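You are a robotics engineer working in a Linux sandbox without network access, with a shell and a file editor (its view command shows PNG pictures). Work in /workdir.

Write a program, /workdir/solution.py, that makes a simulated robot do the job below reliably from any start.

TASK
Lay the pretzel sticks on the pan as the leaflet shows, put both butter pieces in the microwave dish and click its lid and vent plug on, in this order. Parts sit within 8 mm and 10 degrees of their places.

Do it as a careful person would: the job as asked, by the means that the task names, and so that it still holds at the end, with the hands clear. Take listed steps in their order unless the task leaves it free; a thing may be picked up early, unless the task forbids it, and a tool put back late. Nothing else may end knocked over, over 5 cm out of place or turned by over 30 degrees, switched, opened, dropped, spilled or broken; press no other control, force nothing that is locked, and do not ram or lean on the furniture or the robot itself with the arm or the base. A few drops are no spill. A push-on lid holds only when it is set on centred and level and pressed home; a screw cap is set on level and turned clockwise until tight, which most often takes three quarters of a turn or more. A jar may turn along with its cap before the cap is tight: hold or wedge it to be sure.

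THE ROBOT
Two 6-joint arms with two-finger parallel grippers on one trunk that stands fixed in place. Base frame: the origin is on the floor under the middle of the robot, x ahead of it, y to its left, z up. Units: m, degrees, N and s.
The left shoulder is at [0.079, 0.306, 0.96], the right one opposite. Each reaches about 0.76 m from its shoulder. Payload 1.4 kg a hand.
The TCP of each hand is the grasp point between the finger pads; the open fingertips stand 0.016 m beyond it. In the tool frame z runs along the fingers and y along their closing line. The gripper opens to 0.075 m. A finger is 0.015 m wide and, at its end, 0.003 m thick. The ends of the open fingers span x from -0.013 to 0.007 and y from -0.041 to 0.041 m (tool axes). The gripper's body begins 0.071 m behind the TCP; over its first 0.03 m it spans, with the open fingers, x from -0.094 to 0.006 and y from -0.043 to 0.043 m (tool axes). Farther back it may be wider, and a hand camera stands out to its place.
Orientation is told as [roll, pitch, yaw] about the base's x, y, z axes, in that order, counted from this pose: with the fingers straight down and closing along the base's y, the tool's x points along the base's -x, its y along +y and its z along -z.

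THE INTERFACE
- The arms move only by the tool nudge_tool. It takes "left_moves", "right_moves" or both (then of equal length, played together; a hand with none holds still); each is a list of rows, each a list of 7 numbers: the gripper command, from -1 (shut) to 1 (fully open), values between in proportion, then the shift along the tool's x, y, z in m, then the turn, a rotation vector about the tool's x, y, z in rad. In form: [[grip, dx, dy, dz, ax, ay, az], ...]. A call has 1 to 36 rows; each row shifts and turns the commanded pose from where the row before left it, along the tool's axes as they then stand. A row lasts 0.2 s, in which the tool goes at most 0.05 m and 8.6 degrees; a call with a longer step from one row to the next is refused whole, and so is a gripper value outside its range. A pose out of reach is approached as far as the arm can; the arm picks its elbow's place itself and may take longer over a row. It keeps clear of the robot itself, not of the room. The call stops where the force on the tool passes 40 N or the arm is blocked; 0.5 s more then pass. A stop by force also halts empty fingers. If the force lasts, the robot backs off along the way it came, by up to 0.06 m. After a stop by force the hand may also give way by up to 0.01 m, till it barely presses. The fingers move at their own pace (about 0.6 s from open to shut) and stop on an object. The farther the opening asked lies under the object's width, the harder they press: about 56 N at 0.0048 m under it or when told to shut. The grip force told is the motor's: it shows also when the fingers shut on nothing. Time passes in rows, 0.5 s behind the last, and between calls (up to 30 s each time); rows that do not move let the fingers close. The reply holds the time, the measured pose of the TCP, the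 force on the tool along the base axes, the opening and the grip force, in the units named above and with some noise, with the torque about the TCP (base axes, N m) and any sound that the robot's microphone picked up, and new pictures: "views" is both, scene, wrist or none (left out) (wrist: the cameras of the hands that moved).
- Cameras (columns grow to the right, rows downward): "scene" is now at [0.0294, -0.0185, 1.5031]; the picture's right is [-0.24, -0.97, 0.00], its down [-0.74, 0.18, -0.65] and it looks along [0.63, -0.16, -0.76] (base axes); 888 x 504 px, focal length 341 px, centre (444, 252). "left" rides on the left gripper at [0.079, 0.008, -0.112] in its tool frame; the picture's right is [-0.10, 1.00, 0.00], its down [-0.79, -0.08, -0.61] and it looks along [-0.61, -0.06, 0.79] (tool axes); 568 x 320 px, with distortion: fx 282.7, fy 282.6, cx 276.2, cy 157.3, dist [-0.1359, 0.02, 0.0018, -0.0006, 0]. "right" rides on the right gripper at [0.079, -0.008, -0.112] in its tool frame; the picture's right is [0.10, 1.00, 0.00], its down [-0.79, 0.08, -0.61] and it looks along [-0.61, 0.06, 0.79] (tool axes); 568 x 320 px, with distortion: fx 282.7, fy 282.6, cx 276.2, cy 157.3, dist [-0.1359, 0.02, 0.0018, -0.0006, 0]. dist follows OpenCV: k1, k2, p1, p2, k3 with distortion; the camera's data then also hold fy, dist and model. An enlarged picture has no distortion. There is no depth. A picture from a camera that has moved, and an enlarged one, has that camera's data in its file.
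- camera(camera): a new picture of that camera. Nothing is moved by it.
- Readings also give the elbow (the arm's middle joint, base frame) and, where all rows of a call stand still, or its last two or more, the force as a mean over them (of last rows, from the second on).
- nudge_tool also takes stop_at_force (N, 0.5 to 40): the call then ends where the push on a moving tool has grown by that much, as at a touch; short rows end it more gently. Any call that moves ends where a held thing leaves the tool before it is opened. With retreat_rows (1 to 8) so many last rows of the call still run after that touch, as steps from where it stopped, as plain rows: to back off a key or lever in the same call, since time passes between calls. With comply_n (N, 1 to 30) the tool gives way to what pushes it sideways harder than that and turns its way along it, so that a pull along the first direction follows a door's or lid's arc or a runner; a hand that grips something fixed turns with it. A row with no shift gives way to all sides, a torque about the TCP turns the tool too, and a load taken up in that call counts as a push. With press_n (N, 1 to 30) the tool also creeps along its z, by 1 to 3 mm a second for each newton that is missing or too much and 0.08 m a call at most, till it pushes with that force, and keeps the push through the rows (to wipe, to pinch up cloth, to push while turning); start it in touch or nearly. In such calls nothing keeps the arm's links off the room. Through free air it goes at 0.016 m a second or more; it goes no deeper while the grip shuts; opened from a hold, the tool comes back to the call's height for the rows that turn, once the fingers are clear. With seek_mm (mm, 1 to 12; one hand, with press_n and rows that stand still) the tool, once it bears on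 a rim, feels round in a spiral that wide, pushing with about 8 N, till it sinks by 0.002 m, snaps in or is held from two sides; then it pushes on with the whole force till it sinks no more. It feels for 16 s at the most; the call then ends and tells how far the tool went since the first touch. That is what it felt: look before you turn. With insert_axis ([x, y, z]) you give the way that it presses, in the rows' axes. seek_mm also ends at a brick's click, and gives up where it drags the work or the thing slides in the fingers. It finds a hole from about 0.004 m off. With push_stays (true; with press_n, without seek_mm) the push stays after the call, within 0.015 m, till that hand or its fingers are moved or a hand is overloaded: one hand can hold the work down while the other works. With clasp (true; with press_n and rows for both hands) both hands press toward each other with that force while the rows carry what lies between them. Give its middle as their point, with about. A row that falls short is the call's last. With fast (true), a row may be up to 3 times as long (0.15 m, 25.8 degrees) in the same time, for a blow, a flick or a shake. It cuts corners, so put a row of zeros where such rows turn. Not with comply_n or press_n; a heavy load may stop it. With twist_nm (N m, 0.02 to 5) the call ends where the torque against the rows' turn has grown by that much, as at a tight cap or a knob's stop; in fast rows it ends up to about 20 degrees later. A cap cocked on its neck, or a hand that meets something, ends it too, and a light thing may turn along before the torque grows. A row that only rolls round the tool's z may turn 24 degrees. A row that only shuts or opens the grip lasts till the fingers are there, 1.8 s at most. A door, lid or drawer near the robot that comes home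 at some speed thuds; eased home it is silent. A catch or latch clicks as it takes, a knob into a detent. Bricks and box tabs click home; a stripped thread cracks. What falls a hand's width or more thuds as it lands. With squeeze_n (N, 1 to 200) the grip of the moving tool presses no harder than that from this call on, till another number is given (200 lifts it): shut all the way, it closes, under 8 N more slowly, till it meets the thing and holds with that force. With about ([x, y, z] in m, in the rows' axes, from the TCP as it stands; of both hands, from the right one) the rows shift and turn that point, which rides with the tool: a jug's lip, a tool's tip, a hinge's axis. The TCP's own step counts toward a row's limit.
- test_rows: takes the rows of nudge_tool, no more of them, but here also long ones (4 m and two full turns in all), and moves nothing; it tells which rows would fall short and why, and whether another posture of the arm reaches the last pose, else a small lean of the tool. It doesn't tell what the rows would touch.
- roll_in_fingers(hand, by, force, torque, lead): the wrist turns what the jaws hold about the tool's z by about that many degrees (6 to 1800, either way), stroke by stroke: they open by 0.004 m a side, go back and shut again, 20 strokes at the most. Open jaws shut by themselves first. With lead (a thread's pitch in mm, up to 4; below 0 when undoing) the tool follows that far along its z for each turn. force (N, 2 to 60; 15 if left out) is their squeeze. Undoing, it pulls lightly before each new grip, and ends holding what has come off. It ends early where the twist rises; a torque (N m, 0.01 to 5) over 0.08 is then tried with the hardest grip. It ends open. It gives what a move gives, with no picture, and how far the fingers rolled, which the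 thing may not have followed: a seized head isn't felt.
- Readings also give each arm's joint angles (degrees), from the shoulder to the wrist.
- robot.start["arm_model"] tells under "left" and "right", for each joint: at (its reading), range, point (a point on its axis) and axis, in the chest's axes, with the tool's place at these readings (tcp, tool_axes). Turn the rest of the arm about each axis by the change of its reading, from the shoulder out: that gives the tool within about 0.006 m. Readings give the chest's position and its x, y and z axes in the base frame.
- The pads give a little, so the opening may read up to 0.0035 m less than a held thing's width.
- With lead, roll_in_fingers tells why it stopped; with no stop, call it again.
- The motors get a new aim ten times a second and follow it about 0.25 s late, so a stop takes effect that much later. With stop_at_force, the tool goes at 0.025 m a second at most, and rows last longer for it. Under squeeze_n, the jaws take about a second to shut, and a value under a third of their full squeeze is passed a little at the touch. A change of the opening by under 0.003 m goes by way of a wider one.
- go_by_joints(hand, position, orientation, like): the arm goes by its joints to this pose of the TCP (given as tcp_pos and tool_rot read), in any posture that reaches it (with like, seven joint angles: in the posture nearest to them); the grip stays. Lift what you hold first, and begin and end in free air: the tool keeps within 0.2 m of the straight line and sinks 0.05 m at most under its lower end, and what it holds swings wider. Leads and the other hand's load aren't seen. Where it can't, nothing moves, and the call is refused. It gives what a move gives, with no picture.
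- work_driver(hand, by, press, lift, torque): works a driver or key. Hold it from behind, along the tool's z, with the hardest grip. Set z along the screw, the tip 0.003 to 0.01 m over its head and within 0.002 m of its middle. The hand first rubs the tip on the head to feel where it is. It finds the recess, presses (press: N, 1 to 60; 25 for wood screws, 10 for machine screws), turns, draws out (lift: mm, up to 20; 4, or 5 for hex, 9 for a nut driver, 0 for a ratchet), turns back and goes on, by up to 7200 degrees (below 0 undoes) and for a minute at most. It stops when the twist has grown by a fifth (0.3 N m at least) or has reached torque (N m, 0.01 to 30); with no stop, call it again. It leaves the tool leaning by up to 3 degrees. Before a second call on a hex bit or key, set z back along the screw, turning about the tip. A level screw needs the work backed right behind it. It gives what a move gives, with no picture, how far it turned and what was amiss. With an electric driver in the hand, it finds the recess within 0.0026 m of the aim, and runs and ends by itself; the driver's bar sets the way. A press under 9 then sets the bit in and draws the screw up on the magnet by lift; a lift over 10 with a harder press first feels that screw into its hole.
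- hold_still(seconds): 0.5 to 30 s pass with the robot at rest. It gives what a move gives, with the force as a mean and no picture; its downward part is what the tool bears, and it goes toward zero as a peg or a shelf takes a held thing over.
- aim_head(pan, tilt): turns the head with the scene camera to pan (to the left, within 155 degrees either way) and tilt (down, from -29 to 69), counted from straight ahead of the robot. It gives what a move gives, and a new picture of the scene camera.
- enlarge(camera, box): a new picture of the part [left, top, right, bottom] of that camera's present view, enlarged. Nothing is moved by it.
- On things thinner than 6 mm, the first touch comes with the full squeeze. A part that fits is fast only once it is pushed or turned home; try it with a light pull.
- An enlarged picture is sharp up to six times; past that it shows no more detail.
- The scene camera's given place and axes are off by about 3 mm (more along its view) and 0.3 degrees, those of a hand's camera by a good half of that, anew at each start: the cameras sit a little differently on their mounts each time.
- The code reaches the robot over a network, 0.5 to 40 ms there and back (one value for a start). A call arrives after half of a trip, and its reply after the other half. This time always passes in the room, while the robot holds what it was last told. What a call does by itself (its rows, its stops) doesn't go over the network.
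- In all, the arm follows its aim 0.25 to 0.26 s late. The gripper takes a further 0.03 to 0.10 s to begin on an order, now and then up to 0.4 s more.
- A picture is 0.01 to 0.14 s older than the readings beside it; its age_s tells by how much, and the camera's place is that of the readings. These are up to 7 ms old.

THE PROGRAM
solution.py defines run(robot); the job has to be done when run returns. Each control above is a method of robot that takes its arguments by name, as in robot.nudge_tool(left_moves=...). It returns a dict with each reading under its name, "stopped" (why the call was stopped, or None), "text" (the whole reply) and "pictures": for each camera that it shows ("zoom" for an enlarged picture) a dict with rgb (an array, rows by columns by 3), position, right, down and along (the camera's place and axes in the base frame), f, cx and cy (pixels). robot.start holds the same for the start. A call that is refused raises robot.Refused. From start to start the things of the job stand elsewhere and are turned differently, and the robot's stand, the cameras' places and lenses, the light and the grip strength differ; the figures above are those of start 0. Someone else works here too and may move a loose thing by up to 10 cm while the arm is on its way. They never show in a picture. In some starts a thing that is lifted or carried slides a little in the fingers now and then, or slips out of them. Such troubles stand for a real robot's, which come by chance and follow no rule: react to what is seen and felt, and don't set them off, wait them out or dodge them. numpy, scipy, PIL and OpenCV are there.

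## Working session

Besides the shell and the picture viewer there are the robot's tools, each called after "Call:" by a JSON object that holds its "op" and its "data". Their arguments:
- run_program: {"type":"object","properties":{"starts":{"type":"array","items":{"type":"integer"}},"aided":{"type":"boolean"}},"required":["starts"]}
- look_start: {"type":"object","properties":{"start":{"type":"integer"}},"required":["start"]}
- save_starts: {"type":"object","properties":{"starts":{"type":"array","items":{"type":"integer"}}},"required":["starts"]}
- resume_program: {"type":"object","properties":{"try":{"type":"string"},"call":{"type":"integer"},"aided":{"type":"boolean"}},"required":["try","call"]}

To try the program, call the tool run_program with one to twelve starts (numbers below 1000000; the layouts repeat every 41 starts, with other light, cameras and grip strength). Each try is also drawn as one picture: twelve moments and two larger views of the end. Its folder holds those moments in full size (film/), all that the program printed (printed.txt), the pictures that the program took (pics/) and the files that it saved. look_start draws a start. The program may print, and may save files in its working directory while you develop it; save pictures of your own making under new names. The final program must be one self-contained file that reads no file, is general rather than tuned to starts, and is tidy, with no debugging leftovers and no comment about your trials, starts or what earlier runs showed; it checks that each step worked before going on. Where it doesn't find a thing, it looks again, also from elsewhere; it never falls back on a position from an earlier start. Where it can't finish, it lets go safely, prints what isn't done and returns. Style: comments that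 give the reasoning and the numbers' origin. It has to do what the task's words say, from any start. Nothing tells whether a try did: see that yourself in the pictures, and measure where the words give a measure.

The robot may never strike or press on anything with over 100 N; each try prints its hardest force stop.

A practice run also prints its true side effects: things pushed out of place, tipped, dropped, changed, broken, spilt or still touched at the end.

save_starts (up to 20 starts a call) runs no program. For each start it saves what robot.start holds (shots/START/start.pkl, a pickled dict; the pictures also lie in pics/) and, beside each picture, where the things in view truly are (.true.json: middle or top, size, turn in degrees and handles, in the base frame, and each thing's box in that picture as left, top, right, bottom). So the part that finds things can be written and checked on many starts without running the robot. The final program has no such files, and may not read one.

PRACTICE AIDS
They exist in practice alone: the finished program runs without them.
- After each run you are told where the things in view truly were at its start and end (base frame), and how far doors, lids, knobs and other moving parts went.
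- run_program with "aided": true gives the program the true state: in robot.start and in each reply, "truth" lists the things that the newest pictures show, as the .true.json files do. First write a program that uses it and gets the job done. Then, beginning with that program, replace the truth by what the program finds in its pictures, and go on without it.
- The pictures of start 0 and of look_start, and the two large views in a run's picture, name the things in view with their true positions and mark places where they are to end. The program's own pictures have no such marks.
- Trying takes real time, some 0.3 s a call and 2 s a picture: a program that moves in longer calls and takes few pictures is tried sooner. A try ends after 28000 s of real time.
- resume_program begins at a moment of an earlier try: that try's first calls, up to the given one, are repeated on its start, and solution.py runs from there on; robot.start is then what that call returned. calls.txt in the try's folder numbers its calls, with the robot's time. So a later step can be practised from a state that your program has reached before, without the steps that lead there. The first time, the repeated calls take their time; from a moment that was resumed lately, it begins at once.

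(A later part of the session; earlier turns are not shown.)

Call:
{"op": "run_program", "data": {"starts": [78,116,117,118,120,121,123,137,140,148,153,155], "aided": true}}

```text
start 78: the program ran to its end; ended at 1195 s after 513 calls; force stops 0; side effects: melt vent is still touched; picture: runs/034_start78/film.png
truly, at the start (base frame, m): fluted pan middle [0.485, -0.066, 0.734], turned -88.0 degrees; salted pretzel stick middle [0.324, 0.362, 0.737], turned 80.0 degrees; rye pretzel stick middle [0.427, 0.244, 0.751], turned -5.0 degrees; salted pretzel stick middle [0.498, 0.426, 0.751], turned 11.0 degrees; rye pretzel stick middle [0.428, 0.339, 0.751], turned -3.0 degrees; salted pretzel stick middle [0.418, 0.198, 0.751], turned -3.0 degrees; rye pretzel stick middle [0.311, 0.14, 0.737], turned -93.0 degrees; salted pretzel stick middle [0.432, 0.291, 0.751], turned -5.0 degrees; microwave dish middle [0.443, -0.361, 0.748], turned -86.0 degrees; whole butter stick middle [0.341, -0.391, 0.747], turned -89.0 degrees; half butter stick middle [0.323, -0.253, 0.747], turned -48.0 degrees; microwave dish lid middle [0.545, -0.355, 0.737], turned -90.0 degrees; vent plug middle [0.314, -0.023, 0.736], turned 94.0 degrees; plug rest middle [0.327, -0.16, 0.731], turned -90.0 degrees; butter board middle [0.34, -0.346, 0.728], turned -89.0 degrees; dough board middle [0.429, 0.291, 0.732], turned -94.0 degrees
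truly, at the end (base frame, m): fluted pan middle [0.487, -0.066, 0.734], turned -88.0 degrees; salted pretzel stick middle [0.484, 0.06, 0.741], turned 2.0 degrees; rye pretzel stick middle [0.488, -0.15, 0.741], turned 2.0 degrees; salted pretzel stick middle [0.49, -0.11, 0.741], turned 2.0 degrees; rye pretzel stick middle [0.484, -0.067, 0.741], turned 2.0 degrees; salted pretzel stick middle [0.489, -0.19, 0.741], turned 2.0 degrees; rye pretzel stick middle [0.485, 0.017, 0.741], turned -178.0 degrees; salted pretzel stick middle [0.486, -0.026, 0.741], turned 2.0 degrees; microwave dish middle [0.443, -0.361, 0.748], turned -86.0 degrees; whole butter stick middle [0.44, -0.325, 0.745], turned -86.0 degrees; half butter stick middle [0.449, -0.427, 0.745], turned -86.0 degrees; microwave dish lid middle [0.443, -0.361, 0.778], turned -86.0 degrees; vent plug middle [0.441, -0.361, 0.806], turned -97.0 degrees; butter board middle [0.34, -0.346, 0.728], turned -89.0 degrees; plug rest middle [0.327, -0.16, 0.731], turned -90.0 degrees; leaflet middle [0.691, -0.358, 0.83], turned -86.0 degrees
Setback: the salted stick doesn't go home
Setback: the left arm stopped in row 7 (left hand): the held thing left the tool; the commanded pose is now the measured one
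Setback: the right arm stopped in row 4 (right hand): the held thing left the tool; the commanded pose is now the measured one
Setback: the right arm stopped in row 10 (right hand): the held thing left the tool; the commanded pose is now the measured one
CRASH

start 116: the program ran to its end; ended at 1004 s after 435 calls; force stops 0; side effects: none; picture: runs/034_start116/film.png
truly, at the start (base frame, m): fluted pan middle [0.566, -0.117, 0.734], turned -90.0 degrees; salted pretzel stick middle [0.563, 0.394, 0.751], turned 0.0 degrees; rye pretzel stick middle [0.563, 0.206, 0.751], turned -1.0 degrees; salted pretzel stick middle [0.44, 0.342, 0.737], turned -85.0 degrees; rye pretzel stick middle [0.558, 0.3, 0.751], turned 1.0 degrees; salted pretzel stick middle [0.558, 0.159, 0.751], turned 1.0 degrees; rye pretzel stick middle [0.567, 0.112, 0.751], turned -1.0 degrees; salted pretzel stick middle [0.42, 0.166, 0.737], turned 80.0 degrees; microwave dish middle [0.55, -0.425, 0.748], turned 87.0 degrees; whole butter stick middle [0.433, -0.375, 0.747], turned 49.0 degrees; half butter stick middle [0.426, -0.085, 0.741], turned -128.0 degrees; microwave dish lid middle [0.645, -0.405, 0.737], turned -90.0 degrees; vent plug middle [0.425, -0.003, 0.736], turned 155.0 degrees; plug rest middle [0.427, -0.21, 0.731], turned -90.0 degrees; butter board middle [0.456, -0.411, 0.728], turned -91.0 degrees; dough board middle [0.563, 0.253, 0.732], turned -90.0 degrees
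truly, at the end (base frame, m): fluted pan middle [0.567, -0.117, 0.734], turned -90.0 degrees; salted pretzel stick middle [0.568, 0.005, 0.741], turned 0.0 degrees; rye pretzel stick middle [0.565, -0.2, 0.741], turned -180.0 degrees; salted pretzel stick middle [0.567, -0.159, 0.741], turned 180.0 degrees; rye pretzel stick middle [0.567, -0.121, 0.741], turned 0.0 degrees; salted pretzel stick middle [0.566, -0.077, 0.741], turned 0.0 degrees; rye pretzel stick middle [0.565, -0.035, 0.741], turned 0.0 degrees; salted pretzel stick middle [0.567, -0.239, 0.741], turned 0.0 degrees; microwave dish middle [0.55, -0.424, 0.748], turned 87.0 degrees; whole butter stick middle [0.55, -0.46, 0.745], turned -93.0 degrees; half butter stick middle [0.555, -0.359, 0.745], turned 87.0 degrees; microwave dish lid middle [0.55, -0.424, 0.778], turned -93.0 degrees; vent plug middle [0.55, -0.424, 0.793], turned 124.0 degrees; caddy handle middle [0.442, -0.655, 0.751], turned 0.0 degrees; butter board middle [0.456, -0.411, 0.728], turned -91.0 degrees; caddy slat middle [0.497, -0.65, 0.753], turned -90.0 degrees
Setback: the fingers missed the salted stick
All done.

start 117: the program ran to its end; ended at 1158 s after 500 calls; force stops 0; side effects: none; picture: runs/034_start117/film.png
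truly, at the start (base frame, m): fluted pan middle [0.577, -0.155, 0.734], turned -89.0 degrees; salted pretzel stick middle [0.565, 0.346, 0.751], turned 1.0 degrees; rye pretzel stick middle [0.57, 0.158, 0.751], turned 0.0 degrees; salted pretzel stick middle [0.57, 0.299, 0.751], turned 0.0 degrees; rye pretzel stick middle [0.562, 0.252, 0.751], turned 2.0 degrees; salted pretzel stick middle [0.484, 0.061, 0.751], turned 1.0 degrees; rye pretzel stick middle [0.424, -0.047, 0.737], turned 85.0 degrees; salted pretzel stick middle [0.571, 0.205, 0.751], turned 1.0 degrees; microwave dish middle [0.54, -0.462, 0.748], turned -88.0 degrees; whole butter stick middle [0.435, -0.466, 0.747], turned -64.0 degrees; half butter stick middle [0.424, -0.353, 0.747], turned 149.0 degrees; microwave dish lid middle [0.641, -0.43, 0.737], turned -91.0 degrees; vent plug middle [0.452, -0.153, 0.736], turned 161.0 degrees; plug rest middle [0.427, -0.26, 0.731], turned -90.0 degrees; butter board middle [0.447, -0.451, 0.728], turned -88.0 degrees; dough board middle [0.568, 0.205, 0.732], turned -89.0 degrees
truly, at the end (base frame, m): fluted pan middle [0.599, -0.135, 0.734], turned -89.0 degrees; salted pretzel stick middle [0.596, -0.012, 0.741], turned 1.0 degrees; rye pretzel stick middle [0.6, -0.135, 0.741], turned -179.0 degrees; salted pretzel stick middle [0.601, -0.092, 0.741], turned -180.0 degrees; rye pretzel stick middle [0.598, -0.056, 0.741], turned 1.0 degrees; salted pretzel stick middle [0.601, -0.258, 0.741], turned 0.0 degrees; rye pretzel stick middle [0.601, -0.217, 0.741], turned 0.0 degrees; salted pretzel stick middle [0.603, -0.176, 0.741], turned -180.0 degrees; microwave dish middle [0.541, -0.463, 0.748], turned -88.0 degrees; whole butter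 stick middle [0.541, -0.427, 0.745], turned -88.0 degrees; half butter stick middle [0.542, -0.527, 0.745], turned 92.0 degrees; microwave dish lid middle [0.541, -0.463, 0.779], turned -88.0 degrees; vent plug middle [0.541, -0.463, 0.794], turned 178.0 degrees; butter board middle [0.447, -0.451, 0.728], turned -88.0 degrees; caddy handle middle [0.442, -0.705, 0.751], turned 0.0 degrees; plug rest middle [0.427, -0.26, 0.731], turned -90.0 degrees
Setback: the pan was moved while the arms were being calibrated on it
Setback: the fingers didn't get down beside the salted stick
Setback: the right arm stopped in row 20 (right hand): the held thing left the tool; the commanded pose is now the measured one
All done.

start 118: the program ran to its end; ended at 870 s after 405 calls; force stops 0; side effects: none; picture: runs/034_start118/film.png
truly, at the start (base frame, m): fluted pan middle [0.532, -0.075, 0.734], turned -91.0 degrees; salted pretzel stick middle [0.525, 0.425, 0.751], turned 2.0 degrees; rye pretzel stick middle [0.538, 0.222, 0.751], turned 12.0 degrees; salted pretzel stick middle [0.53, 0.378, 0.751], turned 1.0 degrees; rye pretzel stick middle [0.522, 0.331, 0.751], turned 3.0 degrees; salted pretzel stick middle [0.373, 0.225, 0.737], turned -94.0 degrees; rye pretzel stick middle [0.537, 0.143, 0.751], turned 1.0 degrees; salted pretzel stick middle [0.531, 0.284, 0.751], turned 1.0 degrees; microwave dish middle [0.49, -0.355, 0.748], turned -90.0 degrees; whole butter stick middle [0.38, -0.432, 0.747], turned 151.0 degrees; half butter stick middle [0.337, -0.287, 0.741], turned 92.0 degrees; microwave dish lid middle [0.601, -0.371, 0.737], turned -83.0 degrees; vent plug middle [0.347, 0.035, 0.736], turned -67.0 degrees;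 plug rest middle [0.377, -0.16, 0.731], turned -90.0 degrees; butter board middle [0.39, -0.355, 0.728], turned -90.0 degrees; dough board middle [0.529, 0.284, 0.732], turned -88.0 degrees
truly, at the end (base frame, m): fluted pan middle [0.533, -0.074, 0.734], turned -91.0 degrees; salted pretzel stick middle [0.53, -0.115, 0.741], turned -1.0 degrees; rye pretzel stick middle [0.53, -0.073, 0.741], turned -1.0 degrees; salted pretzel stick middle [0.536, 0.049, 0.741], turned -1.0 degrees; rye pretzel stick middle [0.534, 0.008, 0.741], turned -1.0 degrees; salted pretzel stick middle [0.535, -0.196, 0.741], turned 179.0 degrees; rye pretzel stick middle [0.528, -0.159, 0.741], turned -1.0 degrees; salted pretzel stick middle [0.534, -0.033, 0.741], turned -1.0 degrees; microwave dish middle [0.472, -0.355, 0.748], turned -87.0 degrees; whole butter stick middle [0.472, -0.319, 0.745], turned -87.0 degrees; half butter stick middle [0.477, -0.419, 0.745], turned 93.0 degrees; microwave dish lid middle [0.472, -0.355, 0.778], turned -86.0 degrees; vent plug middle [0.472, -0.355, 0.793], turned -122.0 degrees; caddy handle middle [0.392, -0.605, 0.751], turned 0.0 degrees; butter board middle [0.39, -0.355, 0.728], turned -90.0 degrees; caddy slat middle [0.447, -0.6, 0.753], turned -90.0 degrees
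Setback: the left arm stopped in row 10 (left hand): the held thing left the tool; the commanded pose is now the measured one
Setback: the dish is not where it was expected
All done.

start 120: the program ran to its end; ended at 781 s after 362 calls; force stops 0; side effects: none; picture: runs/034_start120/film.png
truly, at the start (base frame, m): fluted pan middle [0.478, -0.169, 0.734], turned -92.0 degrees; salted pretzel stick middle [0.482, 0.328, 0.751], turned -3.0 degrees; rye pretzel stick middle [0.474, 0.14, 0.751], turned -3.0 degrees; salted pretzel stick middle [0.483, 0.281, 0.751], turned -4.0 degrees; rye pretzel stick middle [0.472, 0.234, 0.751], turned -2.0 degrees; salted pretzel stick middle [0.466, 0.093, 0.751], turned -2.0 degrees; rye pretzel stick middle [0.473, 0.046, 0.751], turned -3.0 degrees; salted pretzel stick middle [0.312, 0.139, 0.737], turned 78.0 degrees; microwave dish middle [0.437, -0.467, 0.748], turned -82.0 degrees; whole butter stick middle [0.303, -0.446, 0.746], turned -105.0 degrees; half butter stick middle [0.331, -0.09, 0.741], turned 20.0 degrees; microwave dish lid middle [0.542, -0.456, 0.737], turned -90.0 degrees; vent plug middle [0.288, -0.338, 0.736], turned -52.0 degrees; plug rest middle [0.327, -0.26, 0.731], turned -90.0 degrees; butter board middle [0.34, -0.455, 0.728], turned -90.0 degrees; dough board middle [0.475, 0.187, 0.732], turned -93.0 degrees
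truly, at the end (base frame, m): fluted pan middle [0.478, -0.169, 0.734], turned -92.0 degrees; salted pretzel stick middle [0.479, -0.128, 0.741], turned -2.0 degrees; rye pretzel stick middle [0.479, -0.169, 0.741], turned -2.0 degrees; salted pretzel stick middle [0.484, -0.047, 0.741], turned -2.0 degrees; rye pretzel stick middle [0.48, -0.086, 0.741], turned -3.0 degrees; salted pretzel stick middle [0.474, -0.211, 0.741], turned -3.0 degrees; rye pretzel stick middle [0.474, -0.251, 0.741], turned -3.0 degrees; salted pretzel stick middle [0.474, -0.292, 0.741], turned -2.0 degrees; microwave dish middle [0.437, -0.468, 0.748], turned -83.0 degrees; whole butter stick middle [0.431, -0.431, 0.745], turned -83.0 degrees; half butter stick middle [0.446, -0.534, 0.745], turned -82.0 degrees; microwave dish lid middle [0.437, -0.468, 0.778], turned -82.0 degrees; vent plug middle [0.437, -0.468, 0.793], turned -47.0 degrees; butter board middle [0.34, -0.455, 0.728], turned -90.0 degrees; caddy handle middle [0.342, -0.705, 0.751], turned 0.0 degrees; caddy slat middle [0.397, -0.7, 0.753], turned -90.0 degrees
All done.

start 121: the program ran to its end; ended at 780 s after 357 calls; force stops 0; side effects: none; picture: runs/034_start121/film.png
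truly, at the start (base frame, m): fluted pan middle [0.526, -0.153, 0.734], turned -94.0 degrees; salted pretzel stick middle [0.527, 0.331, 0.751], turned 0.0 degrees; rye pretzel stick middle [0.526, 0.143, 0.751], turned -1.0 degrees; salted pretzel stick middle [0.379, 0.231, 0.737], turned -97.0 degrees; rye pretzel stick middle [0.521, 0.237, 0.751], turned 1.0 degrees; salted pretzel stick middle [0.521, 0.096, 0.751], turned 1.0 degrees; rye pretzel stick middle [0.529, 0.049, 0.751], turned -1.0 degrees; salted pretzel stick middle [0.529, 0.19, 0.751], turned -1.0 degrees; microwave dish middle [0.499, -0.427, 0.748], turned -89.0 degrees; whole butter stick middle [0.366, -0.49, 0.746], turned 69.0 degrees; half butter stick middle [0.353, -0.342, 0.745], turned -152.0 degrees; microwave dish lid middle [0.601, -0.464, 0.737], turned -85.0 degrees; vent plug middle [0.375, 0.001, 0.736], turned 140.0 degrees; plug rest middle [0.377, -0.26, 0.731], turned -90.0 degrees; butter board middle [0.4, -0.445, 0.728], turned -88.0 degrees; dough board middle [0.526, 0.19, 0.732], turned -90.0 degrees
truly, at the end (base frame, m): fluted pan middle [0.527, -0.154, 0.734], turned -94.0 degrees; salted pretzel stick middle [0.531, -0.114, 0.741], turned -4.0 degrees; rye pretzel stick middle [0.526, -0.157, 0.741], turned -4.0 degrees; salted pretzel stick middle [0.52, -0.276, 0.741], turned 176.0 degrees; rye pretzel stick middle [0.533, -0.073, 0.741], turned -4.0 degrees; salted pretzel stick middle [0.521, -0.194, 0.741], turned -4.0 degrees; rye pretzel stick middle [0.52, -0.236, 0.741], turned -4.0 degrees; salted pretzel stick middle [0.536, -0.031, 0.741], turned -4.0 degrees; microwave dish middle [0.496, -0.428, 0.748], turned -87.0 degrees; whole butter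 stick middle [0.495, -0.391, 0.745], turned 93.0 degrees; half butter stick middle [0.498, -0.493, 0.745], turned 94.0 degrees; microwave dish lid middle [0.496, -0.427, 0.779], turned -87.0 degrees; vent plug middle [0.496, -0.427, 0.794], turned 99.0 degrees; butter board middle [0.4, -0.445, 0.728], turned -88.0 degrees; caddy handle middle [0.392, -0.705, 0.751], turned 0.0 degrees; plug rest middle [0.377, -0.26, 0.731], turned -90.0 degrees
All done.

start 123: the program ran to its end; ended at 1029 s after 372 calls; force stops 0; side effects: salted stick on the floor; salted stick broken; salted stick broken; picture: runs/034_start123/film.png
truly, at the start (base frame, m): fluted pan middle [0.531, -0.096, 0.734], turned -91.0 degrees; salted pretzel stick middle [0.465, 0.412, 0.751], turned 12.0 degrees; rye pretzel stick middle [0.533, 0.212, 0.751], turned -1.0 degrees; salted pretzel stick middle [0.535, 0.353, 0.751], turned -1.0 degrees; rye pretzel stick middle [0.415, 0.302, 0.746], turned -1.0 degrees; salted pretzel stick middle [0.381, -0.075, 0.737], turned 97.0 degrees; rye pretzel stick middle [0.525, 0.156, 0.751], turned 172.0 degrees; salted pretzel stick middle [0.534, 0.259, 0.751], turned 0.0 degrees; microwave dish middle [0.496, -0.404, 0.748], turned -92.0 degrees; whole butter stick middle [0.396, -0.437, 0.747], turned -95.0 degrees; half butter stick middle [0.391, -0.332, 0.747], turned 82.0 degrees; microwave dish lid middle [0.595, -0.405, 0.737], turned -90.0 degrees; vent plug middle [0.33, -0.319, 0.736], turned 46.0 degrees; plug rest middle [0.377, -0.21, 0.731], turned -90.0 degrees; butter board middle [0.399, -0.392, 0.728], turned -95.0 degrees; dough board middle [0.532, 0.259, 0.732], turned -90.0 degrees
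truly, at the end (base frame, m): fluted pan middle [0.532, -0.097, 0.734], turned -91.0 degrees; salted pretzel stick middle [0.45, 0.645, 0.01], turned -87.0 degrees; rye pretzel stick middle [0.533, 0.215, 0.751], turned -1.0 degrees; salted pretzel stick middle [0.529, -0.14, 0.741], turned -1.0 degrees; rye pretzel stick middle [0.415, 0.303, 0.746], turned 0.0 degrees; salted pretzel stick middle [0.53, -0.219, 0.741], turned -2.0 degrees; rye pretzel stick middle [0.525, 0.158, 0.751], turned 173.0 degrees; salted pretzel stick middle [0.531, -0.055, 0.741], turned -2.0 degrees; microwave dish middle [0.496, -0.404, 0.748], turned -92.0 degrees; whole butter stick middle [0.396, -0.437, 0.747], turned -95.0 degrees; half butter stick middle [0.391, -0.332, 0.747], turned 82.0 degrees; microwave dish lid middle [0.595, -0.405, 0.737], turned -90.0 degrees; vent plug middle [0.33, -0.319, 0.736], turned 46.0 degrees; caddy handle middle [0.392, -0.655, 0.751], turned 0.0 degrees; butter board middle [0.399, -0.392, 0.728], turned -95.0 degrees; caddy slat middle [0.447, -0.65, 0.753], turned -90.0 degrees
Setback: the right arm stopped in row 8 (right hand): the held thing left the tool; the commanded pose is now the measured one
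Setback: the salted stick has left the fingers
Setback: the fingers missed the salted stick
Setback: the left arm stopped in row 1 (left hand): the held thing left the tool; the commanded pose is now the measured one
Setback: the salted stick is not where it was expected
Setback: the fingers missed the salted stick
Setback: the fingers missed the salted stick
Setback: from near, the grip planned for the salted stick looks poor
Setback: the salted stick is not where it was expected
Setback: from near, the grip planned for the salted stick looks poor
Setback: the salted stick is not where it was expected
Setback: the fingers missed the salted stick
Not done: the salted stick, and all that comes after it.

start 137: the program ran to its end; ended at 1121 s after 447 calls; force stops 0; side effects: none; picture: runs/034_start137/film.png
truly, at the start (base frame, m): fluted pan middle [0.47, -0.005, 0.734], turned -90.0 degrees; salted pretzel stick middle [0.46, 0.489, 0.751], turned 0.0 degrees; rye pretzel stick middle [0.329, 0.034, 0.737], turned 92.0 degrees; salted pretzel stick middle [0.464, 0.442, 0.751], turned -1.0 degrees; rye pretzel stick middle [0.337, 0.39, 0.737], turned 101.0 degrees; salted pretzel stick middle [0.456, 0.254, 0.751], turned 1.0 degrees; rye pretzel stick middle [0.452, 0.157, 0.737], turned -180.0 degrees; salted pretzel stick middle [0.479, 0.353, 0.751], turned 0.0 degrees; microwave dish middle [0.441, -0.286, 0.748], turned -88.0 degrees; whole butter stick middle [0.31, -0.317, 0.746], turned 99.0 degrees; half butter stick middle [0.664, -0.049, 0.741], turned 36.0 degrees; microwave dish lid middle [0.545, -0.305, 0.737], turned -90.0 degrees; vent plug middle [0.33, 0.264, 0.736], turned -127.0 degrees; plug rest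 middle [0.327, -0.11, 0.731], turned -90.0 degrees; butter board middle [0.348, -0.303, 0.728], turned -94.0 degrees; dough board middle [0.46, 0.348, 0.732], turned -90.0 degrees
truly, at the end (base frame, m): fluted pan middle [0.47, -0.005, 0.734], turned -90.0 degrees; salted pretzel stick middle [0.469, 0.035, 0.741], turned 0.0 degrees; rye pretzel stick middle [0.469, -0.087, 0.741], turned 0.0 degrees; salted pretzel stick middle [0.47, 0.117, 0.741], turned 0.0 degrees; rye pretzel stick middle [0.47, -0.005, 0.741], turned -180.0 degrees; salted pretzel stick middle [0.47, -0.046, 0.741], turned 0.0 degrees; rye pretzel stick middle [0.469, 0.076, 0.741], turned 180.0 degrees; salted pretzel stick middle [0.469, -0.129, 0.741], turned 0.0 degrees; microwave dish middle [0.44, -0.285, 0.748], turned -88.0 degrees; whole butter stick middle [0.44, -0.252, 0.75], turned -88.0 degrees; half butter stick middle [0.443, -0.353, 0.745], turned -88.0 degrees; microwave dish lid middle [0.545, -0.305, 0.737], turned -90.0 degrees; vent plug middle [0.33, 0.264, 0.736], turned -127.0 degrees; caddy handle middle [0.342, -0.555, 0.751], turned 0.0 degrees; caddy slat middle [0.397, -0.55, 0.753], turned -90.0 degrees; caddy slat middle [0.442, -0.55, 0.753], turned -90.0 degrees
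Setback: the whole butter stick doesn't go home
Setback: the whole butter stick is not where it was expected
Setback: the whole butter stick is not where it was expected
Setback: the whole butter stick is not where it was expected
Setback: the whole butter stick is not where it was expected
Setback: the whole butter stick is not where it was expected
CRASH

start 140: the program ran to its end; ended at 938 s after 383 calls; force stops 0; side effects: none; picture: runs/034_start140/film.png
truly, at the start (base frame, m): fluted pan middle [0.482, -0.107, 0.734], turned -86.0 degrees; salted pretzel stick middle [0.472, 0.399, 0.751], turned -1.0 degrees; rye pretzel stick middle [0.469, 0.211, 0.751], turned -2.0 degrees; salted pretzel stick middle [0.314, 0.231, 0.737], turned -119.0 degrees; rye pretzel stick middle [0.416, 0.343, 0.751], turned -4.0 degrees; salted pretzel stick middle [0.463, 0.164, 0.751], turned 0.0 degrees; rye pretzel stick middle [0.444, 0.054, 0.737], turned 4.0 degrees; salted pretzel stick middle [0.472, 0.258, 0.751], turned -2.0 degrees; microwave dish middle [0.452, -0.424, 0.748], turned -90.0 degrees; whole butter stick middle [0.315, -0.421, 0.747], turned 77.0 degrees; half butter stick middle [0.326, -0.315, 0.747], turned -88.0 degrees; microwave dish lid middle [0.545, -0.405, 0.737], turned -90.0 degrees; vent plug middle [0.316, -0.096, 0.736], turned 125.0 degrees; plug rest middle [0.327, -0.21, 0.731], turned -90.0 degrees; dough board middle [0.469, 0.258, 0.732], turned -91.0 degrees; butter board middle [0.329, -0.392, 0.728], turned -88.0 degrees
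truly, at the end (base frame, m): fluted pan middle [0.482, -0.107, 0.734], turned -86.0 degrees; salted pretzel stick middle [0.475, -0.066, 0.741], turned 4.0 degrees; rye pretzel stick middle [0.485, -0.192, 0.741], turned 4.0 degrees; salted pretzel stick middle [0.49, -0.23, 0.741], turned -176.0 degrees; rye pretzel stick middle [0.479, -0.108, 0.741], turned 4.0 degrees; salted pretzel stick middle [0.479, -0.15, 0.741], turned 4.0 degrees; rye pretzel stick middle [0.479, -0.026, 0.741], turned 4.0 degrees; salted pretzel stick middle [0.472, 0.015, 0.741], turned 4.0 degrees; microwave dish middle [0.45, -0.423, 0.748], turned -90.0 degrees; whole butter stick middle [0.451, -0.387, 0.745], turned -90.0 degrees; half butter stick middle [0.449, -0.487, 0.745], turned 90.0 degrees; microwave dish lid middle [0.45, -0.423, 0.778], turned -90.0 degrees; vent plug middle [0.45, -0.423, 0.793], turned -70.0 degrees; caddy handle middle [0.342, -0.655, 0.751], turned 0.0 degrees; butter board middle [0.329, -0.392, 0.728], turned -88.0 degrees; caddy slat middle [0.397, -0.65, 0.753], turned -90.0 degrees
Setback: the right arm stopped in row 4 (right hand): the held thing left the tool; the commanded pose is now the measured one
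All done.

start 148: the program ran to its end; ended at 1026 s after 359 calls; force stops 0; side effects: rye stick broken; picture: runs/034_start148/film.png
truly, at the start (base frame, m): fluted pan middle [0.42, -0.055, 0.734], turned -90.0 degrees; salted pretzel stick middle [0.423, 0.441, 0.751], turned 2.0 degrees; rye pretzel stick middle [0.43, 0.253, 0.751], turned 1.0 degrees; salted pretzel stick middle [0.429, 0.394, 0.751], turned 1.0 degrees; rye pretzel stick middle [0.421, 0.346, 0.751], turned 3.0 degrees; salted pretzel stick middle [0.426, 0.206, 0.751], turned 3.0 degrees; rye pretzel stick middle [0.318, 0.367, 0.737], turned 90.0 degrees; salted pretzel stick middle [0.263, 0.199, 0.737], turned 77.0 degrees; microwave dish middle [0.39, -0.361, 0.748], turned -93.0 degrees; whole butter stick middle [0.27, -0.371, 0.747], turned 106.0 degrees; half butter stick middle [0.561, -0.069, 0.741], turned 63.0 degrees; microwave dish lid middle [0.518, -0.357, 0.737], turned -90.0 degrees; vent plug middle [0.327, -0.243, 0.735], turned 59.0 degrees; plug rest middle [0.277, -0.16, 0.731], turned -90.0 degrees; dough board middle [0.427, 0.3, 0.732], turned -88.0 degrees; butter board middle [0.29, -0.355, 0.728], turned -89.0 degrees
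truly, at the end (base frame, m): fluted pan middle [0.42, -0.054, 0.734], turned -90.0 degrees; salted pretzel stick middle [0.421, -0.095, 0.741], turned 0.0 degrees; rye pretzel stick middle [0.419, -0.135, 0.741], turned 0.0 degrees; salted pretzel stick middle [0.418, -0.012, 0.741], turned 0.0 degrees; rye pretzel stick middle [0.421, 0.346, 0.751], turned 3.0 degrees; salted pretzel stick middle [0.419, 0.068, 0.741], turned 0.0 degrees; rye pretzel stick middle [0.42, -0.054, 0.741], turned 180.0 degrees; salted pretzel stick middle [0.422, -0.176, 0.741], turned 0.0 degrees; microwave dish middle [0.39, -0.361, 0.748], turned -93.0 degrees; whole butter stick middle [0.27, -0.371, 0.747], turned 106.0 degrees; half butter stick middle [0.561, -0.069, 0.741], turned 63.0 degrees; microwave dish lid middle [0.518, -0.357, 0.737], turned -90.0 degrees; vent plug middle [0.327, -0.243, 0.735], turned 59.0 degrees; dough board middle [0.427, 0.299, 0.732], turned -88.0 degrees; caddy handle middle [0.292, -0.605, 0.751], turned 0.0 degrees; caddy slat middle [0.347, -0.6, 0.753], turned -90.0 degrees
Setback: the left arm stopped in row 9 (left hand): the held thing left the tool; the commanded pose is now the measured one
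Setback: the fingers missed the rye stick
Setback: the fingers missed the rye stick
Setback: the fingers missed the rye stick
Setback: from near, the grip planned for the rye stick looks poor
Setback: from near, the rye stick lies otherwise than planned for
Setback: from near, the grip planned for the rye stick looks poor
Setback: from near, the rye stick lies otherwise than planned for
Setback: the fingers missed the rye stick
Setback: no rye stick is to be seen
Setback: the rye stick is not where it was expected
CRASH

start 153: the program ran to its end; ended at 1133 s after 495 calls; force stops 0; side effects: none; picture: runs/034_start153/film.png
truly, at the start (base frame, m): fluted pan middle [0.635, -0.012, 0.734], turned -89.0 degrees; salted pretzel stick middle [0.565, 0.472, 0.751], turned 2.0 degrees; rye pretzel stick middle [0.571, 0.284, 0.751], turned 1.0 degrees; salted pretzel stick middle [0.57, 0.425, 0.751], turned 1.0 degrees; rye pretzel stick middle [0.562, 0.378, 0.751], turned 3.0 degrees; salted pretzel stick middle [0.567, 0.237, 0.751], turned 3.0 degrees; rye pretzel stick middle [0.577, 0.19, 0.751], turned 1.0 degrees; salted pretzel stick middle [0.572, 0.331, 0.751], turned 1.0 degrees; microwave dish middle [0.59, -0.305, 0.748], turned -90.0 degrees; whole butter stick middle [0.437, -0.352, 0.741], turned 85.0 degrees; half butter stick middle [0.513, -0.278, 0.747], turned 69.0 degrees; microwave dish lid middle [0.7, -0.306, 0.737], turned -85.0 degrees; vent plug middle [0.438, -0.175, 0.736], turned 100.0 degrees; dough board middle [0.569, 0.331, 0.732], turned -88.0 degrees; caddy handle middle [0.492, -0.555, 0.751], turned 0.0 degrees; caddy slat middle [0.547, -0.55, 0.753], turned -90.0 degrees
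truly, at the end (base frame, m): fluted pan middle [0.635, -0.012, 0.734], turned -89.0 degrees; salted pretzel stick middle [0.641, -0.134, 0.741], turned -179.0 degrees; rye pretzel stick middle [0.635, -0.095, 0.741], turned -179.0 degrees; salted pretzel stick middle [0.632, 0.029, 0.741], turned 1.0 degrees; rye pretzel stick middle [0.633, 0.07, 0.741], turned 1.0 degrees; salted pretzel stick middle [0.631, 0.11, 0.741], turned 1.0 degrees; rye pretzel stick middle [0.635, -0.012, 0.741], turned 1.0 degrees; salted pretzel stick middle [0.638, -0.054, 0.741], turned -179.0 degrees; microwave dish middle [0.509, -0.311, 0.748], turned -85.0 degrees; whole butter stick middle [0.508, -0.275, 0.745], turned 96.0 degrees; half butter stick middle [0.514, -0.374, 0.745], turned -85.0 degrees; microwave dish lid middle [0.509, -0.311, 0.778], turned -85.0 degrees; vent plug middle [0.509, -0.311, 0.793], turned 164.0 degrees; caddy handle middle [0.492, -0.555, 0.751], turned 0.0 degrees; butter board middle [0.441, -0.308, 0.728], turned -85.0 degrees; caddy slat middle [0.547, -0.55, 0.753], turned -90.0 degrees
Setback: the left arm stopped in row 9 (left hand): the held thing left the tool; the commanded pose is now the measured one
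Setback: the right arm can't reach that far
Setback: the dish is not where it was expected
All done.

start 155: the program ran to its end; ended at 848 s after 364 calls; force stops 0; side effects: none; picture: runs/034_start155/film.png
truly, at the start (base frame, m): fluted pan middle [0.517, -0.018, 0.734], turned -89.0 degrees; salted pretzel stick middle [0.51, 0.489, 0.751], turned 0.0 degrees; rye pretzel stick middle [0.457, 0.324, 0.751], turned -160.0 degrees; salted pretzel stick middle [0.514, 0.442, 0.751], turned -1.0 degrees; rye pretzel stick middle [0.505, 0.395, 0.751], turned 1.0 degrees; salted pretzel stick middle [0.506, 0.254, 0.751], turned 1.0 degrees; rye pretzel stick middle [0.515, 0.207, 0.751], turned -1.0 degrees; salted pretzel stick middle [0.386, 0.194, 0.737], turned -94.0 degrees; microwave dish middle [0.49, -0.315, 0.748], turned -98.0 degrees; whole butter stick middle [0.39, -0.35, 0.747], turned -90.0 degrees; half butter stick middle [0.348, -0.171, 0.745], turned -30.0 degrees; microwave dish lid middle [0.595, -0.305, 0.737], turned -90.0 degrees; vent plug middle [0.363, -0.241, 0.742], turned 122.0 degrees; butter board middle [0.39, -0.305, 0.728], turned -90.0 degrees; dough board middle [0.51, 0.348, 0.732], turned -90.0 degrees; plug rest middle [0.377, -0.11, 0.731], turned -90.0 degrees
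truly, at the end (base frame, m): fluted pan middle [0.572, -0.016, 0.734], turned -89.0 degrees; salted pretzel stick middle [0.571, 0.024, 0.741], turned 1.0 degrees; rye pretzel stick middle [0.571, 0.065, 0.741], turned -179.0 degrees; salted pretzel stick middle [0.569, 0.106, 0.741], turned 1.0 degrees; rye pretzel stick middle [0.573, -0.017, 0.741], turned 1.0 degrees; salted pretzel stick middle [0.571, -0.058, 0.741], turned 1.0 degrees; rye pretzel stick middle [0.573, -0.1, 0.741], turned 1.0 degrees; salted pretzel stick middle [0.576, -0.138, 0.741], turned -179.0 degrees; microwave dish middle [0.486, -0.315, 0.748], turned -96.0 degrees; whole butter stick middle [0.491, -0.28, 0.745], turned -96.0 degrees; half butter stick middle [0.48, -0.38, 0.745], turned 85.0 degrees; microwave dish lid middle [0.486, -0.315, 0.778], turned -95.0 degrees; vent plug middle [0.486, -0.315, 0.793], turned 86.0 degrees; caddy handle middle [0.392, -0.555, 0.751], turned 0.0 degrees; caddy slat middle [0.447, -0.55, 0.753], turned -90.0 degrees; butter board middle [0.39, -0.305, 0.728], turned -90.0 degrees
Setback: the pan was moved while the arms were being calibrated on it
All done.
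```

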